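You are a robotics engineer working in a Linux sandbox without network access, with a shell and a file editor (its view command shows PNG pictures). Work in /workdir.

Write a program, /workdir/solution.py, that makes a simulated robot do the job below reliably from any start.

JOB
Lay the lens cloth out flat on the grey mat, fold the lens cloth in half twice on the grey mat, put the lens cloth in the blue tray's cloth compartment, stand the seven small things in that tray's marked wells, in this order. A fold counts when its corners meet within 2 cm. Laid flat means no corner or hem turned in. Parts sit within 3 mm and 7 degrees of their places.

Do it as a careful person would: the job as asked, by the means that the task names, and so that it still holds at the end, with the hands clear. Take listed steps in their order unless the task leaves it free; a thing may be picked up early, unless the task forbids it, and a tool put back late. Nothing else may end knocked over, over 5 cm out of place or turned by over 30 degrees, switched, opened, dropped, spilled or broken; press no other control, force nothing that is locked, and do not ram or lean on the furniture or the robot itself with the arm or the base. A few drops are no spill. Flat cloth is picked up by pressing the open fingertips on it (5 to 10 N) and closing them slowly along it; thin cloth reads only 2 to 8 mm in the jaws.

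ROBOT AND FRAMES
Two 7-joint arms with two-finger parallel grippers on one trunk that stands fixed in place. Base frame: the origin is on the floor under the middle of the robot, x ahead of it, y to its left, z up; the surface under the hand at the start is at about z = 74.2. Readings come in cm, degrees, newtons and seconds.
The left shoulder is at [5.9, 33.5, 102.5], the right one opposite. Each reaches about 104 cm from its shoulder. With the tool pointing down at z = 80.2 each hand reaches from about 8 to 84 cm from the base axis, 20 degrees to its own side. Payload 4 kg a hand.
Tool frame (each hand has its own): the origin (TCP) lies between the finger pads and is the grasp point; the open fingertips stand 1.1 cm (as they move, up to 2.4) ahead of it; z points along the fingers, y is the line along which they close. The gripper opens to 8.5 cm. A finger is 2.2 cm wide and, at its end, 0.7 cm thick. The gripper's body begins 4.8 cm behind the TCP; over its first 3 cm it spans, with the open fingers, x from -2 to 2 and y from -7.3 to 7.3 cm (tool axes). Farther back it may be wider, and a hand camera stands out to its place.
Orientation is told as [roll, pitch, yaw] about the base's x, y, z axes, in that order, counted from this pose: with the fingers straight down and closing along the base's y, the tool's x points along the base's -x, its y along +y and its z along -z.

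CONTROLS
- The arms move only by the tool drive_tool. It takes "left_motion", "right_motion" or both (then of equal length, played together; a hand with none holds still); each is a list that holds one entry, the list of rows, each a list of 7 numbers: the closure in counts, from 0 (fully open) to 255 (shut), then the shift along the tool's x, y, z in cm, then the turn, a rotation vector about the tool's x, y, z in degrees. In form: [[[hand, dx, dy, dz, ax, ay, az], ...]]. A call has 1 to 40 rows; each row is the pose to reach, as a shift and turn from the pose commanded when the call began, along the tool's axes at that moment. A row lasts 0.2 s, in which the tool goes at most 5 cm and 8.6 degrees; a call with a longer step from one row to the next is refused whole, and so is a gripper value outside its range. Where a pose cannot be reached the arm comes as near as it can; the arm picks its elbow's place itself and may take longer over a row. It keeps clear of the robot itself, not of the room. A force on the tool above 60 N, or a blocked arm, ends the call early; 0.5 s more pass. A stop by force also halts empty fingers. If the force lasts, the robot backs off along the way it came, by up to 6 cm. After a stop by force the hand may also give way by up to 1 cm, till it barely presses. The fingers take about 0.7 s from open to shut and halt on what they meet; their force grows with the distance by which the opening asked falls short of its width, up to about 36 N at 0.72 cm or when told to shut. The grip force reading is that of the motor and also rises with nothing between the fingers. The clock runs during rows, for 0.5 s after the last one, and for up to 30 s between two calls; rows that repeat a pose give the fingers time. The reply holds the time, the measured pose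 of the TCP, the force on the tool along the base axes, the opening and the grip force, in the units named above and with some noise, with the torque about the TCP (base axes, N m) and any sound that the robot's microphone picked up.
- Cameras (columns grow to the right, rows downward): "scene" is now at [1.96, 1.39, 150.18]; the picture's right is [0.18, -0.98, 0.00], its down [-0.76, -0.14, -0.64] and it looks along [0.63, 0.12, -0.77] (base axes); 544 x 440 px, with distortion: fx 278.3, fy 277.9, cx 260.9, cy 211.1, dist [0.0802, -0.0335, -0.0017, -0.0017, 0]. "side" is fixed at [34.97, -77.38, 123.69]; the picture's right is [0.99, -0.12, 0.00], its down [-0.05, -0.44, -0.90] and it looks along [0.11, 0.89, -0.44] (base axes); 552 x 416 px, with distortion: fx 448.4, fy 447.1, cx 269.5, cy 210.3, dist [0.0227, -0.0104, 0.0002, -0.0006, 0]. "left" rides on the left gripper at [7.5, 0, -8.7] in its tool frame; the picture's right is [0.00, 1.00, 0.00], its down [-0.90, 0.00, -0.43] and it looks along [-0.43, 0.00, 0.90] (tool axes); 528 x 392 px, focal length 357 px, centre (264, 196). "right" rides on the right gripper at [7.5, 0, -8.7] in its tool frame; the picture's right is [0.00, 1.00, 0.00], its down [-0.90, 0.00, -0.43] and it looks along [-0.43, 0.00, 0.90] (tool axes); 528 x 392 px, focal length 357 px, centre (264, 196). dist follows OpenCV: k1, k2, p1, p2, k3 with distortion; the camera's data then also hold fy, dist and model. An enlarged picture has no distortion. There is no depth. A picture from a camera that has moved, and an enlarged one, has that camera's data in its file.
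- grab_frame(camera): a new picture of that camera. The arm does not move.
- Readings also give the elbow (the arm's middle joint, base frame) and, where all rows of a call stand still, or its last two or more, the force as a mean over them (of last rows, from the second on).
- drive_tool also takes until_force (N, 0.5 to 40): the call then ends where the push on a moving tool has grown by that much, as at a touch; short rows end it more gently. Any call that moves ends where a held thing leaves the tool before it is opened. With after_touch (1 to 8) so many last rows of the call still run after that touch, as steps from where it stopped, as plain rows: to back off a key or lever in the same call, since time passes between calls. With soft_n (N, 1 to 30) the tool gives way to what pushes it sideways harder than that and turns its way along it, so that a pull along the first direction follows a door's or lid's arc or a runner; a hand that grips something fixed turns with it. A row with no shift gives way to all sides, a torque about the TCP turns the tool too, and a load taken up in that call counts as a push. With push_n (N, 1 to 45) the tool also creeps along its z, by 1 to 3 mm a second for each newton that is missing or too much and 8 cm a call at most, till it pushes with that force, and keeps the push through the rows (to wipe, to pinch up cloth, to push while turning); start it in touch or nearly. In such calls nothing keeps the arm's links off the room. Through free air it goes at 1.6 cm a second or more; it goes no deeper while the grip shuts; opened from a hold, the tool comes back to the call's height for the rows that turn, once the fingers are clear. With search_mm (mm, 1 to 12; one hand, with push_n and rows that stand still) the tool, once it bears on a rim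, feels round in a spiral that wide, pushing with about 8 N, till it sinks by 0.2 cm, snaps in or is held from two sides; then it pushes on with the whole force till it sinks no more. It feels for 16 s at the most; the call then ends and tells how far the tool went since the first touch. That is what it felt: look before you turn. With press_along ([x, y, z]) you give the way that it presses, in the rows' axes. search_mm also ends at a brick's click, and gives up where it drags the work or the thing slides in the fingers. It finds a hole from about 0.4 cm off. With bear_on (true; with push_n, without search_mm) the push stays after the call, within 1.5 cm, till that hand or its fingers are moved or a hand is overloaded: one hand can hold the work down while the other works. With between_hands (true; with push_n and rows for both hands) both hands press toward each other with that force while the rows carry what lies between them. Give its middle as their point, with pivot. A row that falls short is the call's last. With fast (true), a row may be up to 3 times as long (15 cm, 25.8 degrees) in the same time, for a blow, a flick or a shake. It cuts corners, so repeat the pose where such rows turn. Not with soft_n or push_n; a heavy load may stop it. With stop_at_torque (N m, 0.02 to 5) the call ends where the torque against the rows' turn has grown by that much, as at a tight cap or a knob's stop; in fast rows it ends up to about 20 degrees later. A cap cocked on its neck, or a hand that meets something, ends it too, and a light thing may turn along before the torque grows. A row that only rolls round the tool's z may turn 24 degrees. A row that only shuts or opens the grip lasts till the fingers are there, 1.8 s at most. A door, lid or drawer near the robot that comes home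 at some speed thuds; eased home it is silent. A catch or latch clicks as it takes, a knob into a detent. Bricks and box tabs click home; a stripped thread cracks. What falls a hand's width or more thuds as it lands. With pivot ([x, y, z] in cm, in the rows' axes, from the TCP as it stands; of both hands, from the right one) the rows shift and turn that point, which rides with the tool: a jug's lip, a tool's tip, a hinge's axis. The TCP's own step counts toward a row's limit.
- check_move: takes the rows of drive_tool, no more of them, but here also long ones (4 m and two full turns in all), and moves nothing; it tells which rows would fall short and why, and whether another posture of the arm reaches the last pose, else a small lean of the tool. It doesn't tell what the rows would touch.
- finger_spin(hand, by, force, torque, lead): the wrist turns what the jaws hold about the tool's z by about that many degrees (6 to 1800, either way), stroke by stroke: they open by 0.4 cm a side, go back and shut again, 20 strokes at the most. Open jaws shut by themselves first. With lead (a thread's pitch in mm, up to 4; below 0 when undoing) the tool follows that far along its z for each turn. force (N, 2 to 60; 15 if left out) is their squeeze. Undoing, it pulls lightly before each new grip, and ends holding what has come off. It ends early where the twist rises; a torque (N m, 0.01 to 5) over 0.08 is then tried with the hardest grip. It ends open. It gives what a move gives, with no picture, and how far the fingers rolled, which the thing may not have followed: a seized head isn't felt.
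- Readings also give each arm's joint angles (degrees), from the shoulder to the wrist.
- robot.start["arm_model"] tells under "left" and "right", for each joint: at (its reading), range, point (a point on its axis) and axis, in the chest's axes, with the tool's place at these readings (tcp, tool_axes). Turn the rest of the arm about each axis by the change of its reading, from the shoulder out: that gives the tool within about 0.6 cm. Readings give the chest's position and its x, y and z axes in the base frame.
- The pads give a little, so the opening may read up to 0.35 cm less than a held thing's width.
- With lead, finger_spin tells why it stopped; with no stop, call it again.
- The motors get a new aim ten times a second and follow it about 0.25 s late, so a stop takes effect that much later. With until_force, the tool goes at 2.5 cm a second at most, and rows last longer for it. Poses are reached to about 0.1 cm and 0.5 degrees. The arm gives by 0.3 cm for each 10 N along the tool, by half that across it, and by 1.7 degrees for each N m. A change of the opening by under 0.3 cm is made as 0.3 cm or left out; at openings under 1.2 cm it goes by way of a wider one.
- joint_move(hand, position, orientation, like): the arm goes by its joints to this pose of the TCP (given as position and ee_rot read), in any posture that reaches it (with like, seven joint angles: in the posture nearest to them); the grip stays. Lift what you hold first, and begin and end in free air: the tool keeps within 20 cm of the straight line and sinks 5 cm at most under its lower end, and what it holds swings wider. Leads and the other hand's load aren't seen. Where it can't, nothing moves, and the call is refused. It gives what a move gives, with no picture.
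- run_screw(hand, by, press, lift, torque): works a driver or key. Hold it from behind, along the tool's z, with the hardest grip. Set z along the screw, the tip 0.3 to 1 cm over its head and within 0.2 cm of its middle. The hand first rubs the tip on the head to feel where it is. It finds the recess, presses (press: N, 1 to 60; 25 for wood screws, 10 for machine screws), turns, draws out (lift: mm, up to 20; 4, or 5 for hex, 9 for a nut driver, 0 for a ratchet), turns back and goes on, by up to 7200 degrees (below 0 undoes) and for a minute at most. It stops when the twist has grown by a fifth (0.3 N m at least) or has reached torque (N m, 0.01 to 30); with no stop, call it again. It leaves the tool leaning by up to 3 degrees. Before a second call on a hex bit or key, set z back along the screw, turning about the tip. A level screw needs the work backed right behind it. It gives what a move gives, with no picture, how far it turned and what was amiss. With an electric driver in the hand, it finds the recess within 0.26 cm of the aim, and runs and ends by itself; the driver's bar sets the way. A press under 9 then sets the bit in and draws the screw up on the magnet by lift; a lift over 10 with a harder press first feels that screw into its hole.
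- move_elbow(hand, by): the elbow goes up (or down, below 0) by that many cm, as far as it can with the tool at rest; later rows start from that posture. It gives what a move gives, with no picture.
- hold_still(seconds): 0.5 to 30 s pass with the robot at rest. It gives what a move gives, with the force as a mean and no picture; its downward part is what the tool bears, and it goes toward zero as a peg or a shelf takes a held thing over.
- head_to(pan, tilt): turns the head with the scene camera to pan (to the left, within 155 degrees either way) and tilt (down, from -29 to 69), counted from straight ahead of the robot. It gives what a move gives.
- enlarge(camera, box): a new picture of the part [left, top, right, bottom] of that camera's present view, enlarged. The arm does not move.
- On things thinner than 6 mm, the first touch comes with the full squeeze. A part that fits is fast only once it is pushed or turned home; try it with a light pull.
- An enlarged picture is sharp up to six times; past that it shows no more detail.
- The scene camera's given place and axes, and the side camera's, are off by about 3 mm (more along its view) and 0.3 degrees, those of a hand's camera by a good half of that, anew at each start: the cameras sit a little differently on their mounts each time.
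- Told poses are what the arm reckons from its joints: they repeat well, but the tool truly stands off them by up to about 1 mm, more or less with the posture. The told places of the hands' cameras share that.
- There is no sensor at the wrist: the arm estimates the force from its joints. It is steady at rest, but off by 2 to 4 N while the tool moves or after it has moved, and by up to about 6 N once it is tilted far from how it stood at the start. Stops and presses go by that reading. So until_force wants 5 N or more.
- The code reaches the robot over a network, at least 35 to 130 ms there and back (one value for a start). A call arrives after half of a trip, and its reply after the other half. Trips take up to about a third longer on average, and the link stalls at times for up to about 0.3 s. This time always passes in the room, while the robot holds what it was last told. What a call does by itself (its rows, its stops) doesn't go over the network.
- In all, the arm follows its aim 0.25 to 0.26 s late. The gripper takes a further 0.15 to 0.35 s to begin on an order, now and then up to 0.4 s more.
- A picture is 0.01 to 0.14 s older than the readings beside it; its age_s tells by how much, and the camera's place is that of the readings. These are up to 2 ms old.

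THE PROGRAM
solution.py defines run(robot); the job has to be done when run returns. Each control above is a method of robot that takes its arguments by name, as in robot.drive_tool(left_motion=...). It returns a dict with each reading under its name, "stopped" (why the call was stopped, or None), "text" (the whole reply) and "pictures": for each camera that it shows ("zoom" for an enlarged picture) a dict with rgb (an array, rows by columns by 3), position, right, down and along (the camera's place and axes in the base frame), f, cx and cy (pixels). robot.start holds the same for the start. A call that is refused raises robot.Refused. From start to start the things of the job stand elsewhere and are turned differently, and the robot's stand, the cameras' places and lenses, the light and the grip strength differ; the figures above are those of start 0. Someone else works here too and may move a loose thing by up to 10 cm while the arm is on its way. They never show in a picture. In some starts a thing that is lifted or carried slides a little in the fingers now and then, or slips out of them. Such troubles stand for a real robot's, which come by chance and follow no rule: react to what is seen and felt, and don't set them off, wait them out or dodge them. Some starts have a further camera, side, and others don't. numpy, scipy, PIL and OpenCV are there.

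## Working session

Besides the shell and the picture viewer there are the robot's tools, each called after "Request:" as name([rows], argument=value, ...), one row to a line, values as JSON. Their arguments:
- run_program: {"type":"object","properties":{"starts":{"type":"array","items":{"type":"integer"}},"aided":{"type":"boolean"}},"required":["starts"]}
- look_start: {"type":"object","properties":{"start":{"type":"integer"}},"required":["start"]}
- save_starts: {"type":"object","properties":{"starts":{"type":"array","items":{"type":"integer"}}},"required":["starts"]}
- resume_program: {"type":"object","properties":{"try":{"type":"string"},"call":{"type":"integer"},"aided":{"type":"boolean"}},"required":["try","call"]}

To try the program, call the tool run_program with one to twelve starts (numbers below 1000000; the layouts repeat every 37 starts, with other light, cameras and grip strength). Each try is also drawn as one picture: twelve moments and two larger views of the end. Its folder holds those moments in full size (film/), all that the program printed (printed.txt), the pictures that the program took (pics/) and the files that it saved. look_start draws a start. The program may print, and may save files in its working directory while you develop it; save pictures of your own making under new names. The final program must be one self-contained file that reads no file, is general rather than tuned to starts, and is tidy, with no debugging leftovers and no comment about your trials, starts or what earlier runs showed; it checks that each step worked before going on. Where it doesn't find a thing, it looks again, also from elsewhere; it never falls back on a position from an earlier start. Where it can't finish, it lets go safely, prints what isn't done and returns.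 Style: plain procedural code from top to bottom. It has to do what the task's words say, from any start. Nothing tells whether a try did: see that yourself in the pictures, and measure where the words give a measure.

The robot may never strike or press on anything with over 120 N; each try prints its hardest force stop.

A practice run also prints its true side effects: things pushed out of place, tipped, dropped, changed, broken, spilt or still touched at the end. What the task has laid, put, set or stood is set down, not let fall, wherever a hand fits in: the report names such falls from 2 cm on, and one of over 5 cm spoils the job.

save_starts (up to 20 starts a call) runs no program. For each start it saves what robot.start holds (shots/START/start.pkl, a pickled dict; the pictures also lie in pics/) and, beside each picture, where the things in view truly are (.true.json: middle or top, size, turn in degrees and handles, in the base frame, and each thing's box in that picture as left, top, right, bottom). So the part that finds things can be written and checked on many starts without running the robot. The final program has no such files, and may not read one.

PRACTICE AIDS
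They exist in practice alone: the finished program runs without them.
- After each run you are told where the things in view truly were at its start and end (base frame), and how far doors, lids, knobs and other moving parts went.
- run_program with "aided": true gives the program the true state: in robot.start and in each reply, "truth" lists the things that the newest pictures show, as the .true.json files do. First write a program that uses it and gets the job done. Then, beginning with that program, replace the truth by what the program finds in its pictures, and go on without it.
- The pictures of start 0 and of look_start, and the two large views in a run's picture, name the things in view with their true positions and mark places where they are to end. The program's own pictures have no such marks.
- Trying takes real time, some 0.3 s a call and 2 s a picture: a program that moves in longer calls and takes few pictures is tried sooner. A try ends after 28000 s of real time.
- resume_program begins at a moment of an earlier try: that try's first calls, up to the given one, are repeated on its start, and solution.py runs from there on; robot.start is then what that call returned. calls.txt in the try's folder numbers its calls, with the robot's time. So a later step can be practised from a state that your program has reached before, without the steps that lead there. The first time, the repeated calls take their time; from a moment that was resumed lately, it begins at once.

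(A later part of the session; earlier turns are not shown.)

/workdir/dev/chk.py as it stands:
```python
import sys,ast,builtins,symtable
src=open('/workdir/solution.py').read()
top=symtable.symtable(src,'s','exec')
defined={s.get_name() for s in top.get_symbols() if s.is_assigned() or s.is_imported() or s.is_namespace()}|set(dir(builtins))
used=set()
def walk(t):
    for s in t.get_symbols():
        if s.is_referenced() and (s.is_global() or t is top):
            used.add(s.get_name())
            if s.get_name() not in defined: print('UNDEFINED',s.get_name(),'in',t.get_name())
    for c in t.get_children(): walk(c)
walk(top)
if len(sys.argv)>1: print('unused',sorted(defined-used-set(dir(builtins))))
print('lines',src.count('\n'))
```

View /tmp/a.png

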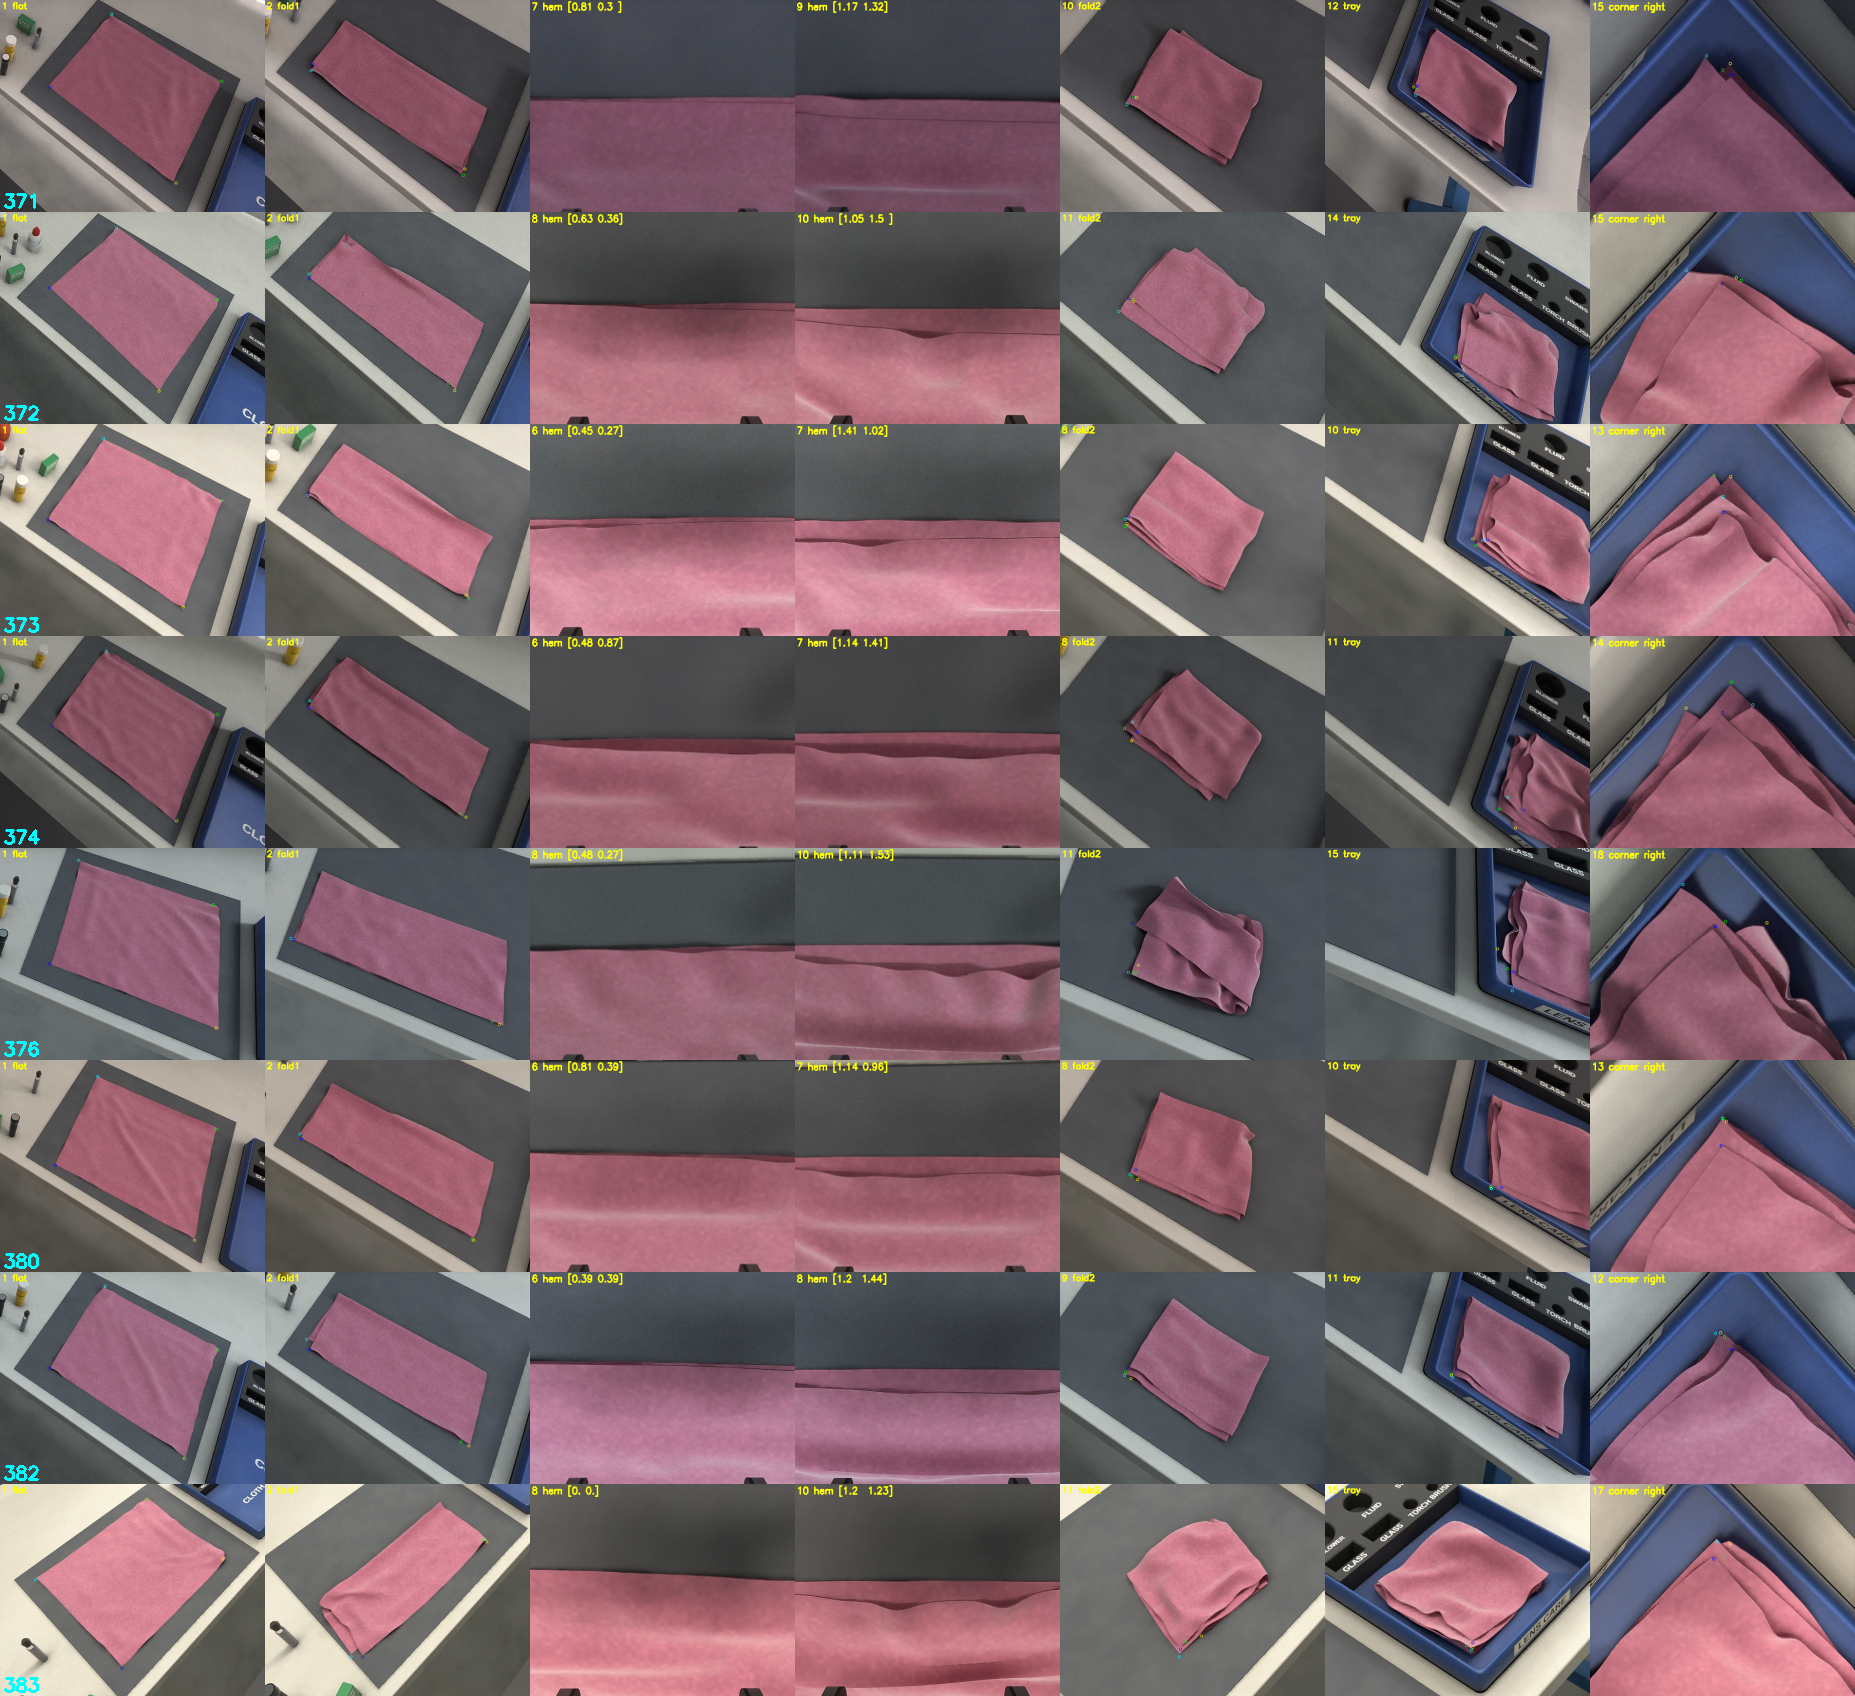

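```bash
cd /workdir; ls dev; wc -l dev/*.py; cat dev/mk.sh; cat dev/base.py dev/cam.py dev/bench.py
```

```text
b1.py
base.py
bench.py
cam.py
chk.py
cloth.py
dbg.py
dcloth.py
dfold.py
dthings.py
e1.py
e10.py
e11.py
e12.py
e13.py
e14.py
e15.py
e16.py
e17.py
e18.py
e19.py
e2.py
e20.py
e21.py
e22.py
e23.py
e24.py
e25.py
e26.py
e27.py
e28.py
e29.py
e3.py
e30.py
e31.py
e32.py
e33.py
e34.py
e35.py
e36.py
e37.py
e38.py
e39.py
e4.py
e40.py
e41.py
e42.py
e43.py
e44.py
e45.py
e46.py
e47.py
e5.py
e6.py
e7.py
e8.py
e9.py
ecommon.py
fold.py
fold_041.py
fold_060.py
fold_067.py
fold_old.py
fs.py
lib.py
log.sh
mk.sh
ms.py
replay.py
rs.py
rt.py
s1.py
s2.py
s3.py
s4.py
s5.py
s6.py
see.py
sheet.py
sheet2.py
ss.py
t_apex.py
t_col.py
t_see.py
t_see2.py
t_see3.py
t_well.py
t_well2.py
things.py
tobs.py
truths.py
vs.py
vv.py
x0.py
x1.py
x2.py
    10 dev/b1.py
   239 dev/base.py
   154 dev/bench.py
    86 dev/cam.py
    14 dev/chk.py
   338 dev/cloth.py
    44 dev/dbg.py
    29 dev/dcloth.py
    61 dev/dfold.py
    28 dev/dthings.py
    21 dev/e1.py
    19 dev/e10.py
    27 dev/e11.py
    27 dev/e12.py
    21 dev/e13.py
    23 dev/e14.py
    15 dev/e15.py
    27 dev/e16.py
    20 dev/e17.py
    19 dev/e18.py
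    17 dev/e19.py
    28 dev/e2.py
    13 dev/e20.py
    24 dev/e21.py
    26 dev/e22.py
    39 dev/e23.py
    21 dev/e24.py
    20 dev/e25.py
    22 dev/e26.py
    16 dev/e27.py
    22 dev/e28.py
    26 dev/e29.py
    49 dev/e3.py
    12 dev/e30.py
    12 dev/e31.py
    10 dev/e32.py
     6 dev/e33.py
     6 dev/e34.py
     4 dev/e35.py
     8 dev/e36.py
     5 dev/e37.py
     6 dev/e38.py
    10 dev/e39.py
    84 dev/e4.py
     8 dev/e40.py
     9 dev/e41.py
    10 dev/e42.py
     7 dev/e43.py
    19 dev/e44.py
    14 dev/e45.py
     7 dev/e46.py
     7 dev/e47.py
    25 dev/e5.py
    41 dev/e6.py
    39 dev/e7.py
    42 dev/e8.py
    32 dev/e9.py
    24 dev/ecommon.py
   199 dev/fold.py
   122 dev/fold_041.py
    87 dev/fold_060.py
   163 dev/fold_067.py
   137 dev/fold_old.py
    13 dev/fs.py
     4 dev/lib.py
     9 dev/ms.py
    11 dev/replay.py
    17 dev/rs.py
    15 dev/rt.py
    21 dev/s1.py
    11 dev/s2.py
     9 dev/s3.py
    40 dev/s4.py
    64 dev/s5.py
     8 dev/s6.py
   291 dev/see.py
    20 dev/sheet.py
     6 dev/sheet2.py
     6 dev/ss.py
    39 dev/t_apex.py
    23 dev/t_col.py
    25 dev/t_see.py
    13 dev/t_see2.py
    20 dev/t_see3.py
    13 dev/t_well.py
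    26 dev/t_well2.py
   217 dev/things.py
     8 dev/tobs.py
     9 dev/truths.py
    11 dev/vs.py
     7 dev/vv.py
    27 dev/x0.py
    56 dev/x1.py
    32 dev/x2.py
  3771 total
cd /workdir; F=""; for f in "$@"; do F="$F dev/$f.py"; done; cat dev/base.py dev/cam.py dev/bench.py $F > solution.py; python3 dev/chk.py
import itertools
import math
import re

import cv2
import numpy as np
from scipy import ndimage, optimize
from scipy.spatial.transform import Rotation as Rot

HANDS = ("left", "right")
CAMERAS = ("left", "right", "scene")
OTHER = {"left": "right", "right": "left"}
SIDE = {"left": 1, "right": -1}
SHOULDER = {"left": np.array([6.0, 33.0, 102.5]), "right": np.array([6.0, -33.0, 102.5])}
UPPER_ARM, FOREARM, WRIST_TO_TCP = 42.08, 31.43, 30.95
ARM_SPAN = (25.0, 71.0)
WRIST_SWING = 160.0
FULL_OPENING = 8.53
TABLE_TOP = 74.0
MAT_TOP = 74.2
MAT_HALF = 19.0
WHITE_OVER_MAT = np.array([2.22, 2.14, 1.99])
CLOTH_SIDE = 30.0
CELL = 0.2
PINCH_OPENING = 5.5
UP = np.array([0.0, 0.0, 1.0])
S = {}


# ---------------------------------------------------------------- geometry

def vec(*parts):
    return np.concatenate([np.ravel(p) for p in parts]).astype(float)


def norm(v):
    return float(np.linalg.norm(v))


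def unit(v):
    return np.asarray(v, float) / (norm(v) + 1e-12)


def heading(v):
    return math.degrees(math.atan2(v[1], v[0]))


def toward(degrees):
    return vec(math.cos(math.radians(degrees)), math.sin(math.radians(degrees)))


def left_of(v):
    return vec(-v[1], v[0])


def wrap(degrees, period=360.0):
    return (degrees + period / 2) % period - period / 2


def tool_axes(yaw, lean=(0.0, 0.0)):
    """Tool axes for a yaw and a lean (a level vector in degrees: where the fingers point)."""
    tilt = Rot.from_rotvec([lean[1], -lean[0], 0.0], degrees=True)
    return (tilt * Rot.from_euler("z", yaw, degrees=True)).as_matrix() @ np.diag([-1.0, 1.0, -1.0])


def angle_between(a, b):
    return math.degrees(math.acos(np.clip((np.trace(a.T @ b) - 1) / 2, -1, 1)))


# ---------------------------------------------------------------- arms

def note(reply):
    S["now"] = reply
    return reply


def pos(hand):
    return vec(S["now"][hand + "_position"])


def axes(hand):
    return Rot.from_euler("xyz", S["now"][hand + "_ee_rot"], degrees=True).as_matrix() @ tool_axes(0)


def width(hand):
    return S["now"][hand + "_grip_width"]


def bearing(hand, p):
    return heading(p[:2] - SHOULDER[hand][:2])


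def attitude(hand):
    """Present yaw (unwound as the wrist joint stands) and lean."""
    R = axes(hand)
    lean = unit(R[:2, 2]) * math.degrees(math.acos(np.clip(-R[2, 2], -1, 1)))
    yaw = heading(-(tool_axes(0) @ tool_axes(0, lean).T @ R)[:, 0])
    wrist = S["now"][hand + "_joint angles"][6]
    expected = bearing(hand, pos(hand)) - 180 + (wrist if hand == "right" else -wrist)
    return expected + wrap(yaw - expected), lean


def wrist_yaw(hand, p, yaw):
    """The same yaw, unwound into the wrist's range at p."""
    middle = bearing(hand, p) - 180
    return middle + wrap(yaw - middle)


def swing(hand, p, yaw):
    """How far the wrist is turned from the middle of its range."""
    return yaw - bearing(hand, p) + 180


def wrist_place(p, lean):
    a = math.radians(norm(lean))
    return p - WRIST_TO_TCP * vec(math.sin(a) * unit(lean), -math.cos(a))


def arm_points(hand, p, lean):
    """Points along the forearm and the hand, with the elbow up."""
    wrist = wrist_place(p, lean_to_reach(hand, p, lean))
    out, span = unit(wrist - SHOULDER[hand]), norm(wrist - SHOULDER[hand])
    along = (UPPER_ARM ** 2 - FOREARM ** 2 + span ** 2) / (2 * span)
    elbow = SHOULDER[hand] + along * out + math.sqrt(max(UPPER_ARM ** 2 - along ** 2, 0)) * unit(UP - out[2] * out)
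    return np.r_[np.linspace(elbow, wrist, 8), np.linspace(wrist, 0.75 * p + 0.25 * wrist, 8)]


def arms_apart(plans):
    """The least distance between the two arms' middle lines at their planned places on the bench."""
    a, b = (arm_points(h, vec(plans[h]["xy"], 76.5), plans[h]["lean"]) for h in HANDS)
    return np.linalg.norm(a[:, None] - b, axis=-1).min()


def overreach(hand, p, lean):
    """By how much the wrist would be too far from the shoulder (above 0) or too near it (below 0)."""
    span = norm(wrist_place(p, lean) - SHOULDER[hand])
    return span - np.clip(span, *ARM_SPAN)


def lean_to_reach(hand, p, lean=(0.0, 0.0)):
    """The lean, with as much more of it to or from the shoulder as the arm needs to get to p."""
    lean = vec(lean)
    sign = np.sign(overreach(hand, p, lean))
    if not sign:
        return lean
    out, least, most = sign * toward(bearing(hand, p)), 0.0, max(80 - norm(lean), 1.0)
    for _ in range(11):
        more = (least + most) / 2
        least, most = (more, most) if sign * overreach(hand, p, lean + more * out) > 0 else (least, more)
    return lean + most * out


def counts(opening):
    return float(np.clip(255 * (1 - opening / FULL_OPENING), 0, 255))


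def play(paths, **options):
    """Plays rows given per hand as (position, axes, opening) in the base frame."""
    first, total = 0, len(next(iter(paths.values())))
    while first < total:
        gap = max(max(norm(path[first][0] - pos(h)) / 4.7, angle_between(path[first][1], axes(h)) / 8.2)
                  for h, path in paths.items())
        lead = min(int(gap), 20)
        motions = {}
        for hand, path in paths.items():
            p0, R0 = pos(hand), axes(hand)
            rows = [vec(counts(g), R0.T @ (p - p0), Rot.from_matrix(R0.T @ R).as_rotvec(degrees=True))
                    for p, R, g in path[first:first + 40 - lead]]
            rows = [vec(rows[0][0], rows[0][1:] * (k + 1) / (lead + 1)) for k in range(lead)] + rows
            motions[hand + "_motion"] = [[row.tolist() for row in rows]]
            S["opening"][hand] = FULL_OPENING * (1 - rows[-1][0] / 255)
        stopped = note(S["robot"].drive_tool(**motions, **options))["stopped"] or ""
        if stopped and "left the tool" not in stopped:
            return stopped
        row = re.search(r"row (\d+)", stopped)
        first += max(int(row.group(1)) - lead, 1) if row else 40 - lead
    return None


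def move(routes, step=4.5, turn=7.8, rest=0, **options):
    """Moves hands together through waypoints: dicts with any of p, yaw, lean, opening, step."""
    at = {h: dict(zip(("yaw", "lean"), attitude(h)), p=pos(h), opening=S["opening"][h]) for h in routes}
    paths = {h: [] for h in routes}

    def between(h, a, b, t):
        p = a["p"] + t * (b["p"] - a["p"])
        lean = lean_to_reach(h, p, a["lean"] + t * (b["lean"] - a["lean"]))
        return p, tool_axes(a["yaw"] + t * (b["yaw"] - a["yaw"]), lean), b["opening"]

    for ways in zip(*routes.values()):
        to = {h: {**at[h], "step": step, **way} for h, way in zip(routes, ways)}
        ts = np.linspace(0, 1, 41)
        effort = np.zeros(40)
        for h in routes:
            to[h]["p"], to[h]["lean"] = vec(to[h]["p"]), vec(to[h]["lean"])
            poses = [between(h, at[h], to[h], t) for t in ts]
            effort = np.maximum(effort, [max(norm(b[0] - a[0]) / to[h]["step"], angle_between(a[1], b[1]) / turn, 1e-6)
                                         for a, b in zip(poses, poses[1:])])
        done = vec(0, np.cumsum(effort))
        for t in np.interp(np.linspace(0, done[-1], math.ceil(done[-1]) + 1)[1:], done, ts):
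            for h in routes:
                paths[h].append(between(h, at[h], to[h], t))
        at = to
    return play({h: path + [path[-1]] * rest for h, path in paths.items()}, **options)


def go(hand, *ways, **options):
    return move({hand: ways}, **options)


def begin(robot):
    S.update(robot=robot, now=robot.start, opening={h: FULL_OPENING for h in HANDS},
             mount=np.zeros(6), white={camera: 200.0 for camera in CAMERAS}, loose=[], stowed=[])


def settle_posture(hand, p, yaw):
    """Goes by the joints to an upright, elbow-up posture."""
    side = 1 if hand == "right" else -1
    b = bearing(hand, p)
    like = [side * b, 20, 0, 85, 0, 75, side * wrap(yaw - b + 180)]
    note(S["robot"].joint_move(hand=hand, position=p.tolist(), orientation=[0, 0, wrap(yaw)], like=like))


def tip_ahead(opening):
    """How far the fingertips stand ahead of the TCP."""
    return 2.4 - 5.7 * (0.9945 - math.sqrt(1 - (opening / 11.4 - 0.1045) ** 2))


def gripper_gap(p, R, opening, balls):
    """The least gap between the gripper at a pose and balls given as rows of x, y, z, radius."""
    if not len(balls):
        return 99.0
    half = opening / 2
    boxes = np.array([[-1.1, 1.1, half + 0.8, -2.0, 2.4], [-1.9, 1.9, min(half + 3.2, 7.3), -4.8, -1.5],
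                      [-2.0, 2.0, 7.3, -7.8, -4.8], [-4.5, 4.5, 4.5, -35.0, -7.8], [0.0, 9.2, 2.5, -11.0, -7.0]])
    x, y, z = ((balls[:, :3] - p) @ R).T[:, :, None]
    outside = np.maximum([np.maximum(boxes[:, 0] - x, x - boxes[:, 1]), abs(y) - boxes[:, 2],
                          np.maximum(boxes[:, 3] - z, z - boxes[:, 4])], 0)
    return float((np.linalg.norm(outside, axis=0) - balls[:, 3:]).min())


# ---------------------------------------------------------------- cameras

def lens(pic):
    K = np.array([[pic["f"], 0, pic["cx"]], [0, pic.get("fy", pic["f"]), pic["cy"]], [0, 0, 1.0]])
    return K, np.asarray(pic.get("dist", np.zeros(5)), float)


def frame_of(pic):
    return np.array([pic["right"], pic["down"], pic["along"]], float)


def project(pic, points):
    """Pixel places (column, row) of points in the base frame."""
    q = (np.asarray(points, float) - pic["position"]) @ frame_of(pic).T
    depth = np.maximum(q[..., 2], 1e-3)
    x, y = q[..., 0] / depth, q[..., 1] / depth
    K, (k1, k2, p1, p2, k3) = lens(pic)
    r2 = np.minimum(x * x + y * y, 2.0)
    radial = 1 + r2 * (k1 + r2 * (k2 + r2 * k3))
    x, y = x * radial + 2 * p1 * x * y + p2 * (r2 + 2 * x * x), y * radial + p1 * (r2 + 2 * y * y) + 2 * p2 * x * y
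    return np.stack([K[0, 0] * x + K[0, 2] - 0.5, K[1, 1] * y + K[1, 2] - 0.5], -1)


def rays(pic, pixels):
    pixels = np.asarray(pixels, float)
    flat = cv2.undistortPoints(pixels.reshape(-1, 1, 2) + 0.5, *lens(pic)).reshape(-1, 2)
    d = np.c_[flat, np.ones(len(flat))] @ frame_of(pic)
    return (d / np.linalg.norm(d, axis=1, keepdims=True)).reshape(pixels.shape[:-1] + (3,))


def on_level(pic, pixels, z):
    """Where the pixels' rays meet the height z."""
    d = rays(pic, pixels)
    return (pic["position"] + d * (z - pic["position"][2]) / np.minimum(d[..., 2:], -1e-3))[..., :2]


def level_grid(centre, half, z, cell):
    """Points of a level square, laid out as seen from above with x up and y to the left."""
    steps = np.arange(half, -half - cell / 2, -cell)
    x, y = np.meshgrid(centre[0] + steps, centre[1] + steps, indexing="ij")
    return np.stack([x, y, np.full_like(x, z)], -1)


def sample(pic, image, points, outside=0):
    uv = project(pic, points).astype(np.float32)
    return cv2.remap(image, uv[..., 0], uv[..., 1], cv2.INTER_LINEAR, borderValue=outside)


def remounted(pic, mount):
    """The picture with its camera shifted (cm) and turned (degrees) along the camera's own axes."""
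    frame = frame_of(pic)
    right, down, along = Rot.from_rotvec(mount[3:], degrees=True).as_matrix().T @ frame
    return {**pic, "position": pic["position"] + mount[:3] @ frame, "right": right, "down": down, "along": along}


def corrected(pic, camera):
    """The picture with its camera's true place and with "tone": its colours as shares of the table's white."""
    tone = (pic["rgb"] / S["white"][camera]).astype(np.float32)
    return {**remounted(pic, S["mount"] * (camera == "scene")), "tone": tone}


def photo(camera):
    return corrected(S["robot"].grab_frame(camera=camera)["pictures"][camera], camera)


def zoom(camera, pic, points):
    """An enlarged picture that holds the given points; pic is the camera's present whole view."""
    size = vec(pic["rgb"].shape[1::-1])
    uv = project(pic, np.reshape(points, (-1, 3)))
    half = min(max(np.ptp(uv, axis=0) / size), 1.0) * size / 2
    middle = np.clip((uv.min(0) + uv.max(0)) / 2, half, size - half)
    reply = S["robot"].enlarge(camera=camera, box=vec(middle - half, middle + half).tolist())
    return corrected(reply["pictures"]["zoom"], camera)


def pinkness(pic):
    r, g, b = np.moveaxis(cv2.GaussianBlur(pic["tone"], (0, 0), 0.8), -1, 0)
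    return np.minimum((r - g) / 0.34, (b - g) / 0.11) / (r + 0.05)


def largest(mask):
    """The largest connected part of a mask, without its specks."""
    labels, count = ndimage.label(ndimage.binary_opening(mask, np.ones((2, 2))))
    return labels == 1 + np.argmax(np.bincount(labels.ravel(), minlength=2)[1:])


# ---------------------------------------------------------------- the bench

def on_bench(x, y):
    """Base place of a point given from the mat's middle: x away from the robot, y to its left."""
    return S["mat"] + x * toward(S["yaw"]) + y * toward(S["yaw"] + 90)


def from_bench(p):
    d = np.asarray(p)[..., :2] - S["mat"]
    return np.stack([d @ toward(S["yaw"]), d @ toward(S["yaw"] + 90)], -1)


def rough_mat(pic):
    """Middle and turn of the dark square within a light border, or None."""
    grid = level_grid((50, -15), 80, MAT_TOP, 0.5)
    rgb = sample(pic, pic["rgb"], grid).astype(np.float32)
    white = np.percentile(rgb.min(-1), 95)
    light = (rgb.min(-1) > 0.65 * white).astype(np.float32)
    grey = ((rgb.max(-1) < 0.6 * white) & (rgb.min(-1) > 0.6 * rgb.max(-1))).astype(np.float32)
    offsets = level_grid((0, 0), 31, 0, 0.5)[..., :2]
    best = (0.0, None, None)
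    for yaw in range(-45, 45, 3):
        out = np.maximum(abs(offsets @ toward(yaw)), abs(offsets @ toward(yaw + 90))) - MAT_HALF
        inside, border = (out < -0.5).astype(np.float32), ((out > 0.5) & (out < 2.5)).astype(np.float32)
        score = cv2.filter2D(grey, -1, inside / inside.sum()) * cv2.filter2D(light, -1, border / border.sum())
        if score.max() > best[0]:
            best = (score.max(), grid[np.unravel_index(score.argmax(), score.shape)][:2], yaw)
    return best[1:] if best[0] > 0.4 else None


def mat_edges(pic, middle, yaw, span):
    """Points on the mat's edges in a picture, with each one's side (0 to 3)."""
    light = pic["rgb"].astype(np.float32).min(-1)
    across = np.linspace(-span, span, 61)
    points, sides = [], []
    for side in range(4):
        out = toward(yaw + 90 * side)
        for along in np.arange(-18, 18.1, 0.5):
            line = middle + along * left_of(out) + (MAT_HALF + across[:, None]) * out
            profile = sample(pic, light, np.c_[line, np.full(61, MAT_TOP)][None], np.nan)[0]
            dark, bright = profile[:6].mean(), profile[-6:].mean()
            if bright > 1.8 * dark and np.ptp(profile) < 1.25 * (bright - dark):
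                share = np.clip((profile - dark) / (bright - dark), 0, 1).mean()
                points.append(middle + along * left_of(out) + (MAT_HALF + span * (1 - 2 * share)) * out)
                sides.append(side)
    return np.reshape(points, (-1, 2)), np.array(sides)


def edge_misses(points, sides, middle, yaw):
    turn = np.radians(yaw + 90 * sides)
    return ((points - middle) * np.c_[np.cos(turn), np.sin(turn)]).sum(1) - MAT_HALF


def fit_mat(pic, middle, yaw):
    for span in (2.0, 1.0):
        points, sides = mat_edges(pic, middle, yaw, span)
        if len(points) < 80:
            return None
        fit = optimize.least_squares(lambda v: edge_misses(points, sides, v[:2], v[2]), vec(middle, yaw),
                                     loss="soft_l1", f_scale=0.1).x
        middle, yaw = fit[:2], fit[2]
    return middle, yaw


def within_reach(hand, xy, nearest, farthest):
    d = xy - SHOULDER[hand][:2]
    return SHOULDER[hand][:2] + unit(d) * np.clip(norm(d), nearest, farthest)


def parking(hand):
    aside = np.clip(40 - SIDE[hand] * S["mat"][1], 48, 60) if len(S["hands"]) > 1 else 48
    return vec(within_reach(hand, on_bench(0, aside * SIDE[hand]), 36, 56), 108)


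def park(*hands):
    """Takes hands up and out of the scene camera's view of the work."""
    routes = {}
    for h in hands or S["hands"]:
        p = parking(h)
        routes[h] = [dict(p=vec(pos(h)[:2], max(pos(h)[2], 96))),
                     dict(p=p, yaw=bearing(h, p) - 180 + 60 * SIDE[h], lean=(0, 0))]
    if move(routes):
        for h in 2 * list(routes):
            go(h, dict(p=vec(within_reach(h, pos(h)[:2], 30, norm(pos(h) - SHOULDER[h]) - 12), pos(h)[2] + 4)))
            go(h, routes[h][1])


def turn_head(xy):
    d = vec(xy) - photo("scene")["position"][:2]
    note(S["robot"].head_to(pan=heading(d), tilt=min(math.degrees(math.atan2(76, norm(d))), 68)))
    S["scene"] = photo("scene")


def hand_view(hand, target, height, yaw):
    """A picture of the target from the hand's camera, that high above it."""
    p = vec(target[:2] + (7.5 - 0.27 * height) * toward(yaw), target[2] + height - 8.7)
    go(hand, dict(p=p, yaw=wrist_yaw(hand, p, yaw), lean=(0, 0), opening=FULL_OPENING), rest=2)
    return photo(hand)


def find_bench():
    """Finds the mat, clears the view and corrects the scene camera on the mat's edges."""
    for aim in (None, (50, 0), (40, -40), (40, 40)):
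        if aim:
            turn_head(aim)
        found = rough_mat(photo("scene"))
        if found:
            break
    else:
        return False
    S["mat"], turn = found
    S["yaw"] = heading(S["mat"]) + wrap(turn - heading(S["mat"]), 90)
    S["hands"] = [h for h in HANDS if norm(S["mat"] - SHOULDER[h][:2]) < 88]
    for h in S["hands"]:
        settle_posture(h, parking(h), bearing(h, parking(h)) - 180 + 60 * SIDE[h])
    turn_head(on_bench(0, 8))
    found = rough_mat(S["scene"])
    found = found and fit_mat(S["scene"], *found)
    if not found:
        return False
    S["mat"], S["yaw"] = found[0], S["yaw"] + wrap(found[1] - S["yaw"], 90)
    views = [("scene", zoom("scene", S["scene"], level_grid(S["mat"], 23, MAT_TOP, 23)))]
    for h in S["hands"]:
        corner = min((on_bench(x, 15 * SIDE[h]) for x in (-15, 15)),
                     key=lambda c: abs(norm(c - SHOULDER[h][:2]) - 46))
        go(h, dict(p=vec(corner, 102)))
        views += [(h, hand_view(h, vec(corner, MAT_TOP), 34, bearing(h, corner) + turn)) for turn in (90, -90)]
        park(h)
    calibrate(views)
    S["scene"] = photo("scene")
    return True


def calibrate(views):
    """Notes each camera's white, and fits the mat's pose and the scene camera's mount to the mat's edges."""
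    for camera, pic in views:
        tones = sample(pic, pic["rgb"].astype(np.float32), level_grid(S["mat"], 17, MAT_TOP, 0.5), (np.nan,) * 3)
        S["white"][camera] = np.nanmedian(tones, axis=(0, 1)) * WHITE_OVER_MAT
    for span in (2.0, 0.8):
        seen = []
        for camera, pic in views:
            fixed = remounted(pic, S["mount"] * (camera == "scene"))
            points, sides = mat_edges(fixed, S["mat"], S["yaw"], span)
            if len(points):
                seen.append((camera == "scene", pic, project(fixed, np.c_[points, [MAT_TOP] * len(points)]), sides))

        def misses(v):
            return vec(*[edge_misses(on_level(remounted(pic, v[3:] * free), uv, MAT_TOP), sides, v[:2], v[2])
                         for free, pic, uv, sides in seen], v[3:])

        fit = optimize.least_squares(misses, vec(S["mat"], S["yaw"], S["mount"]), loss="soft_l1", f_scale=0.3).x
        S.update(mat=fit[:2], yaw=fit[2], mount=fit[3:])
```

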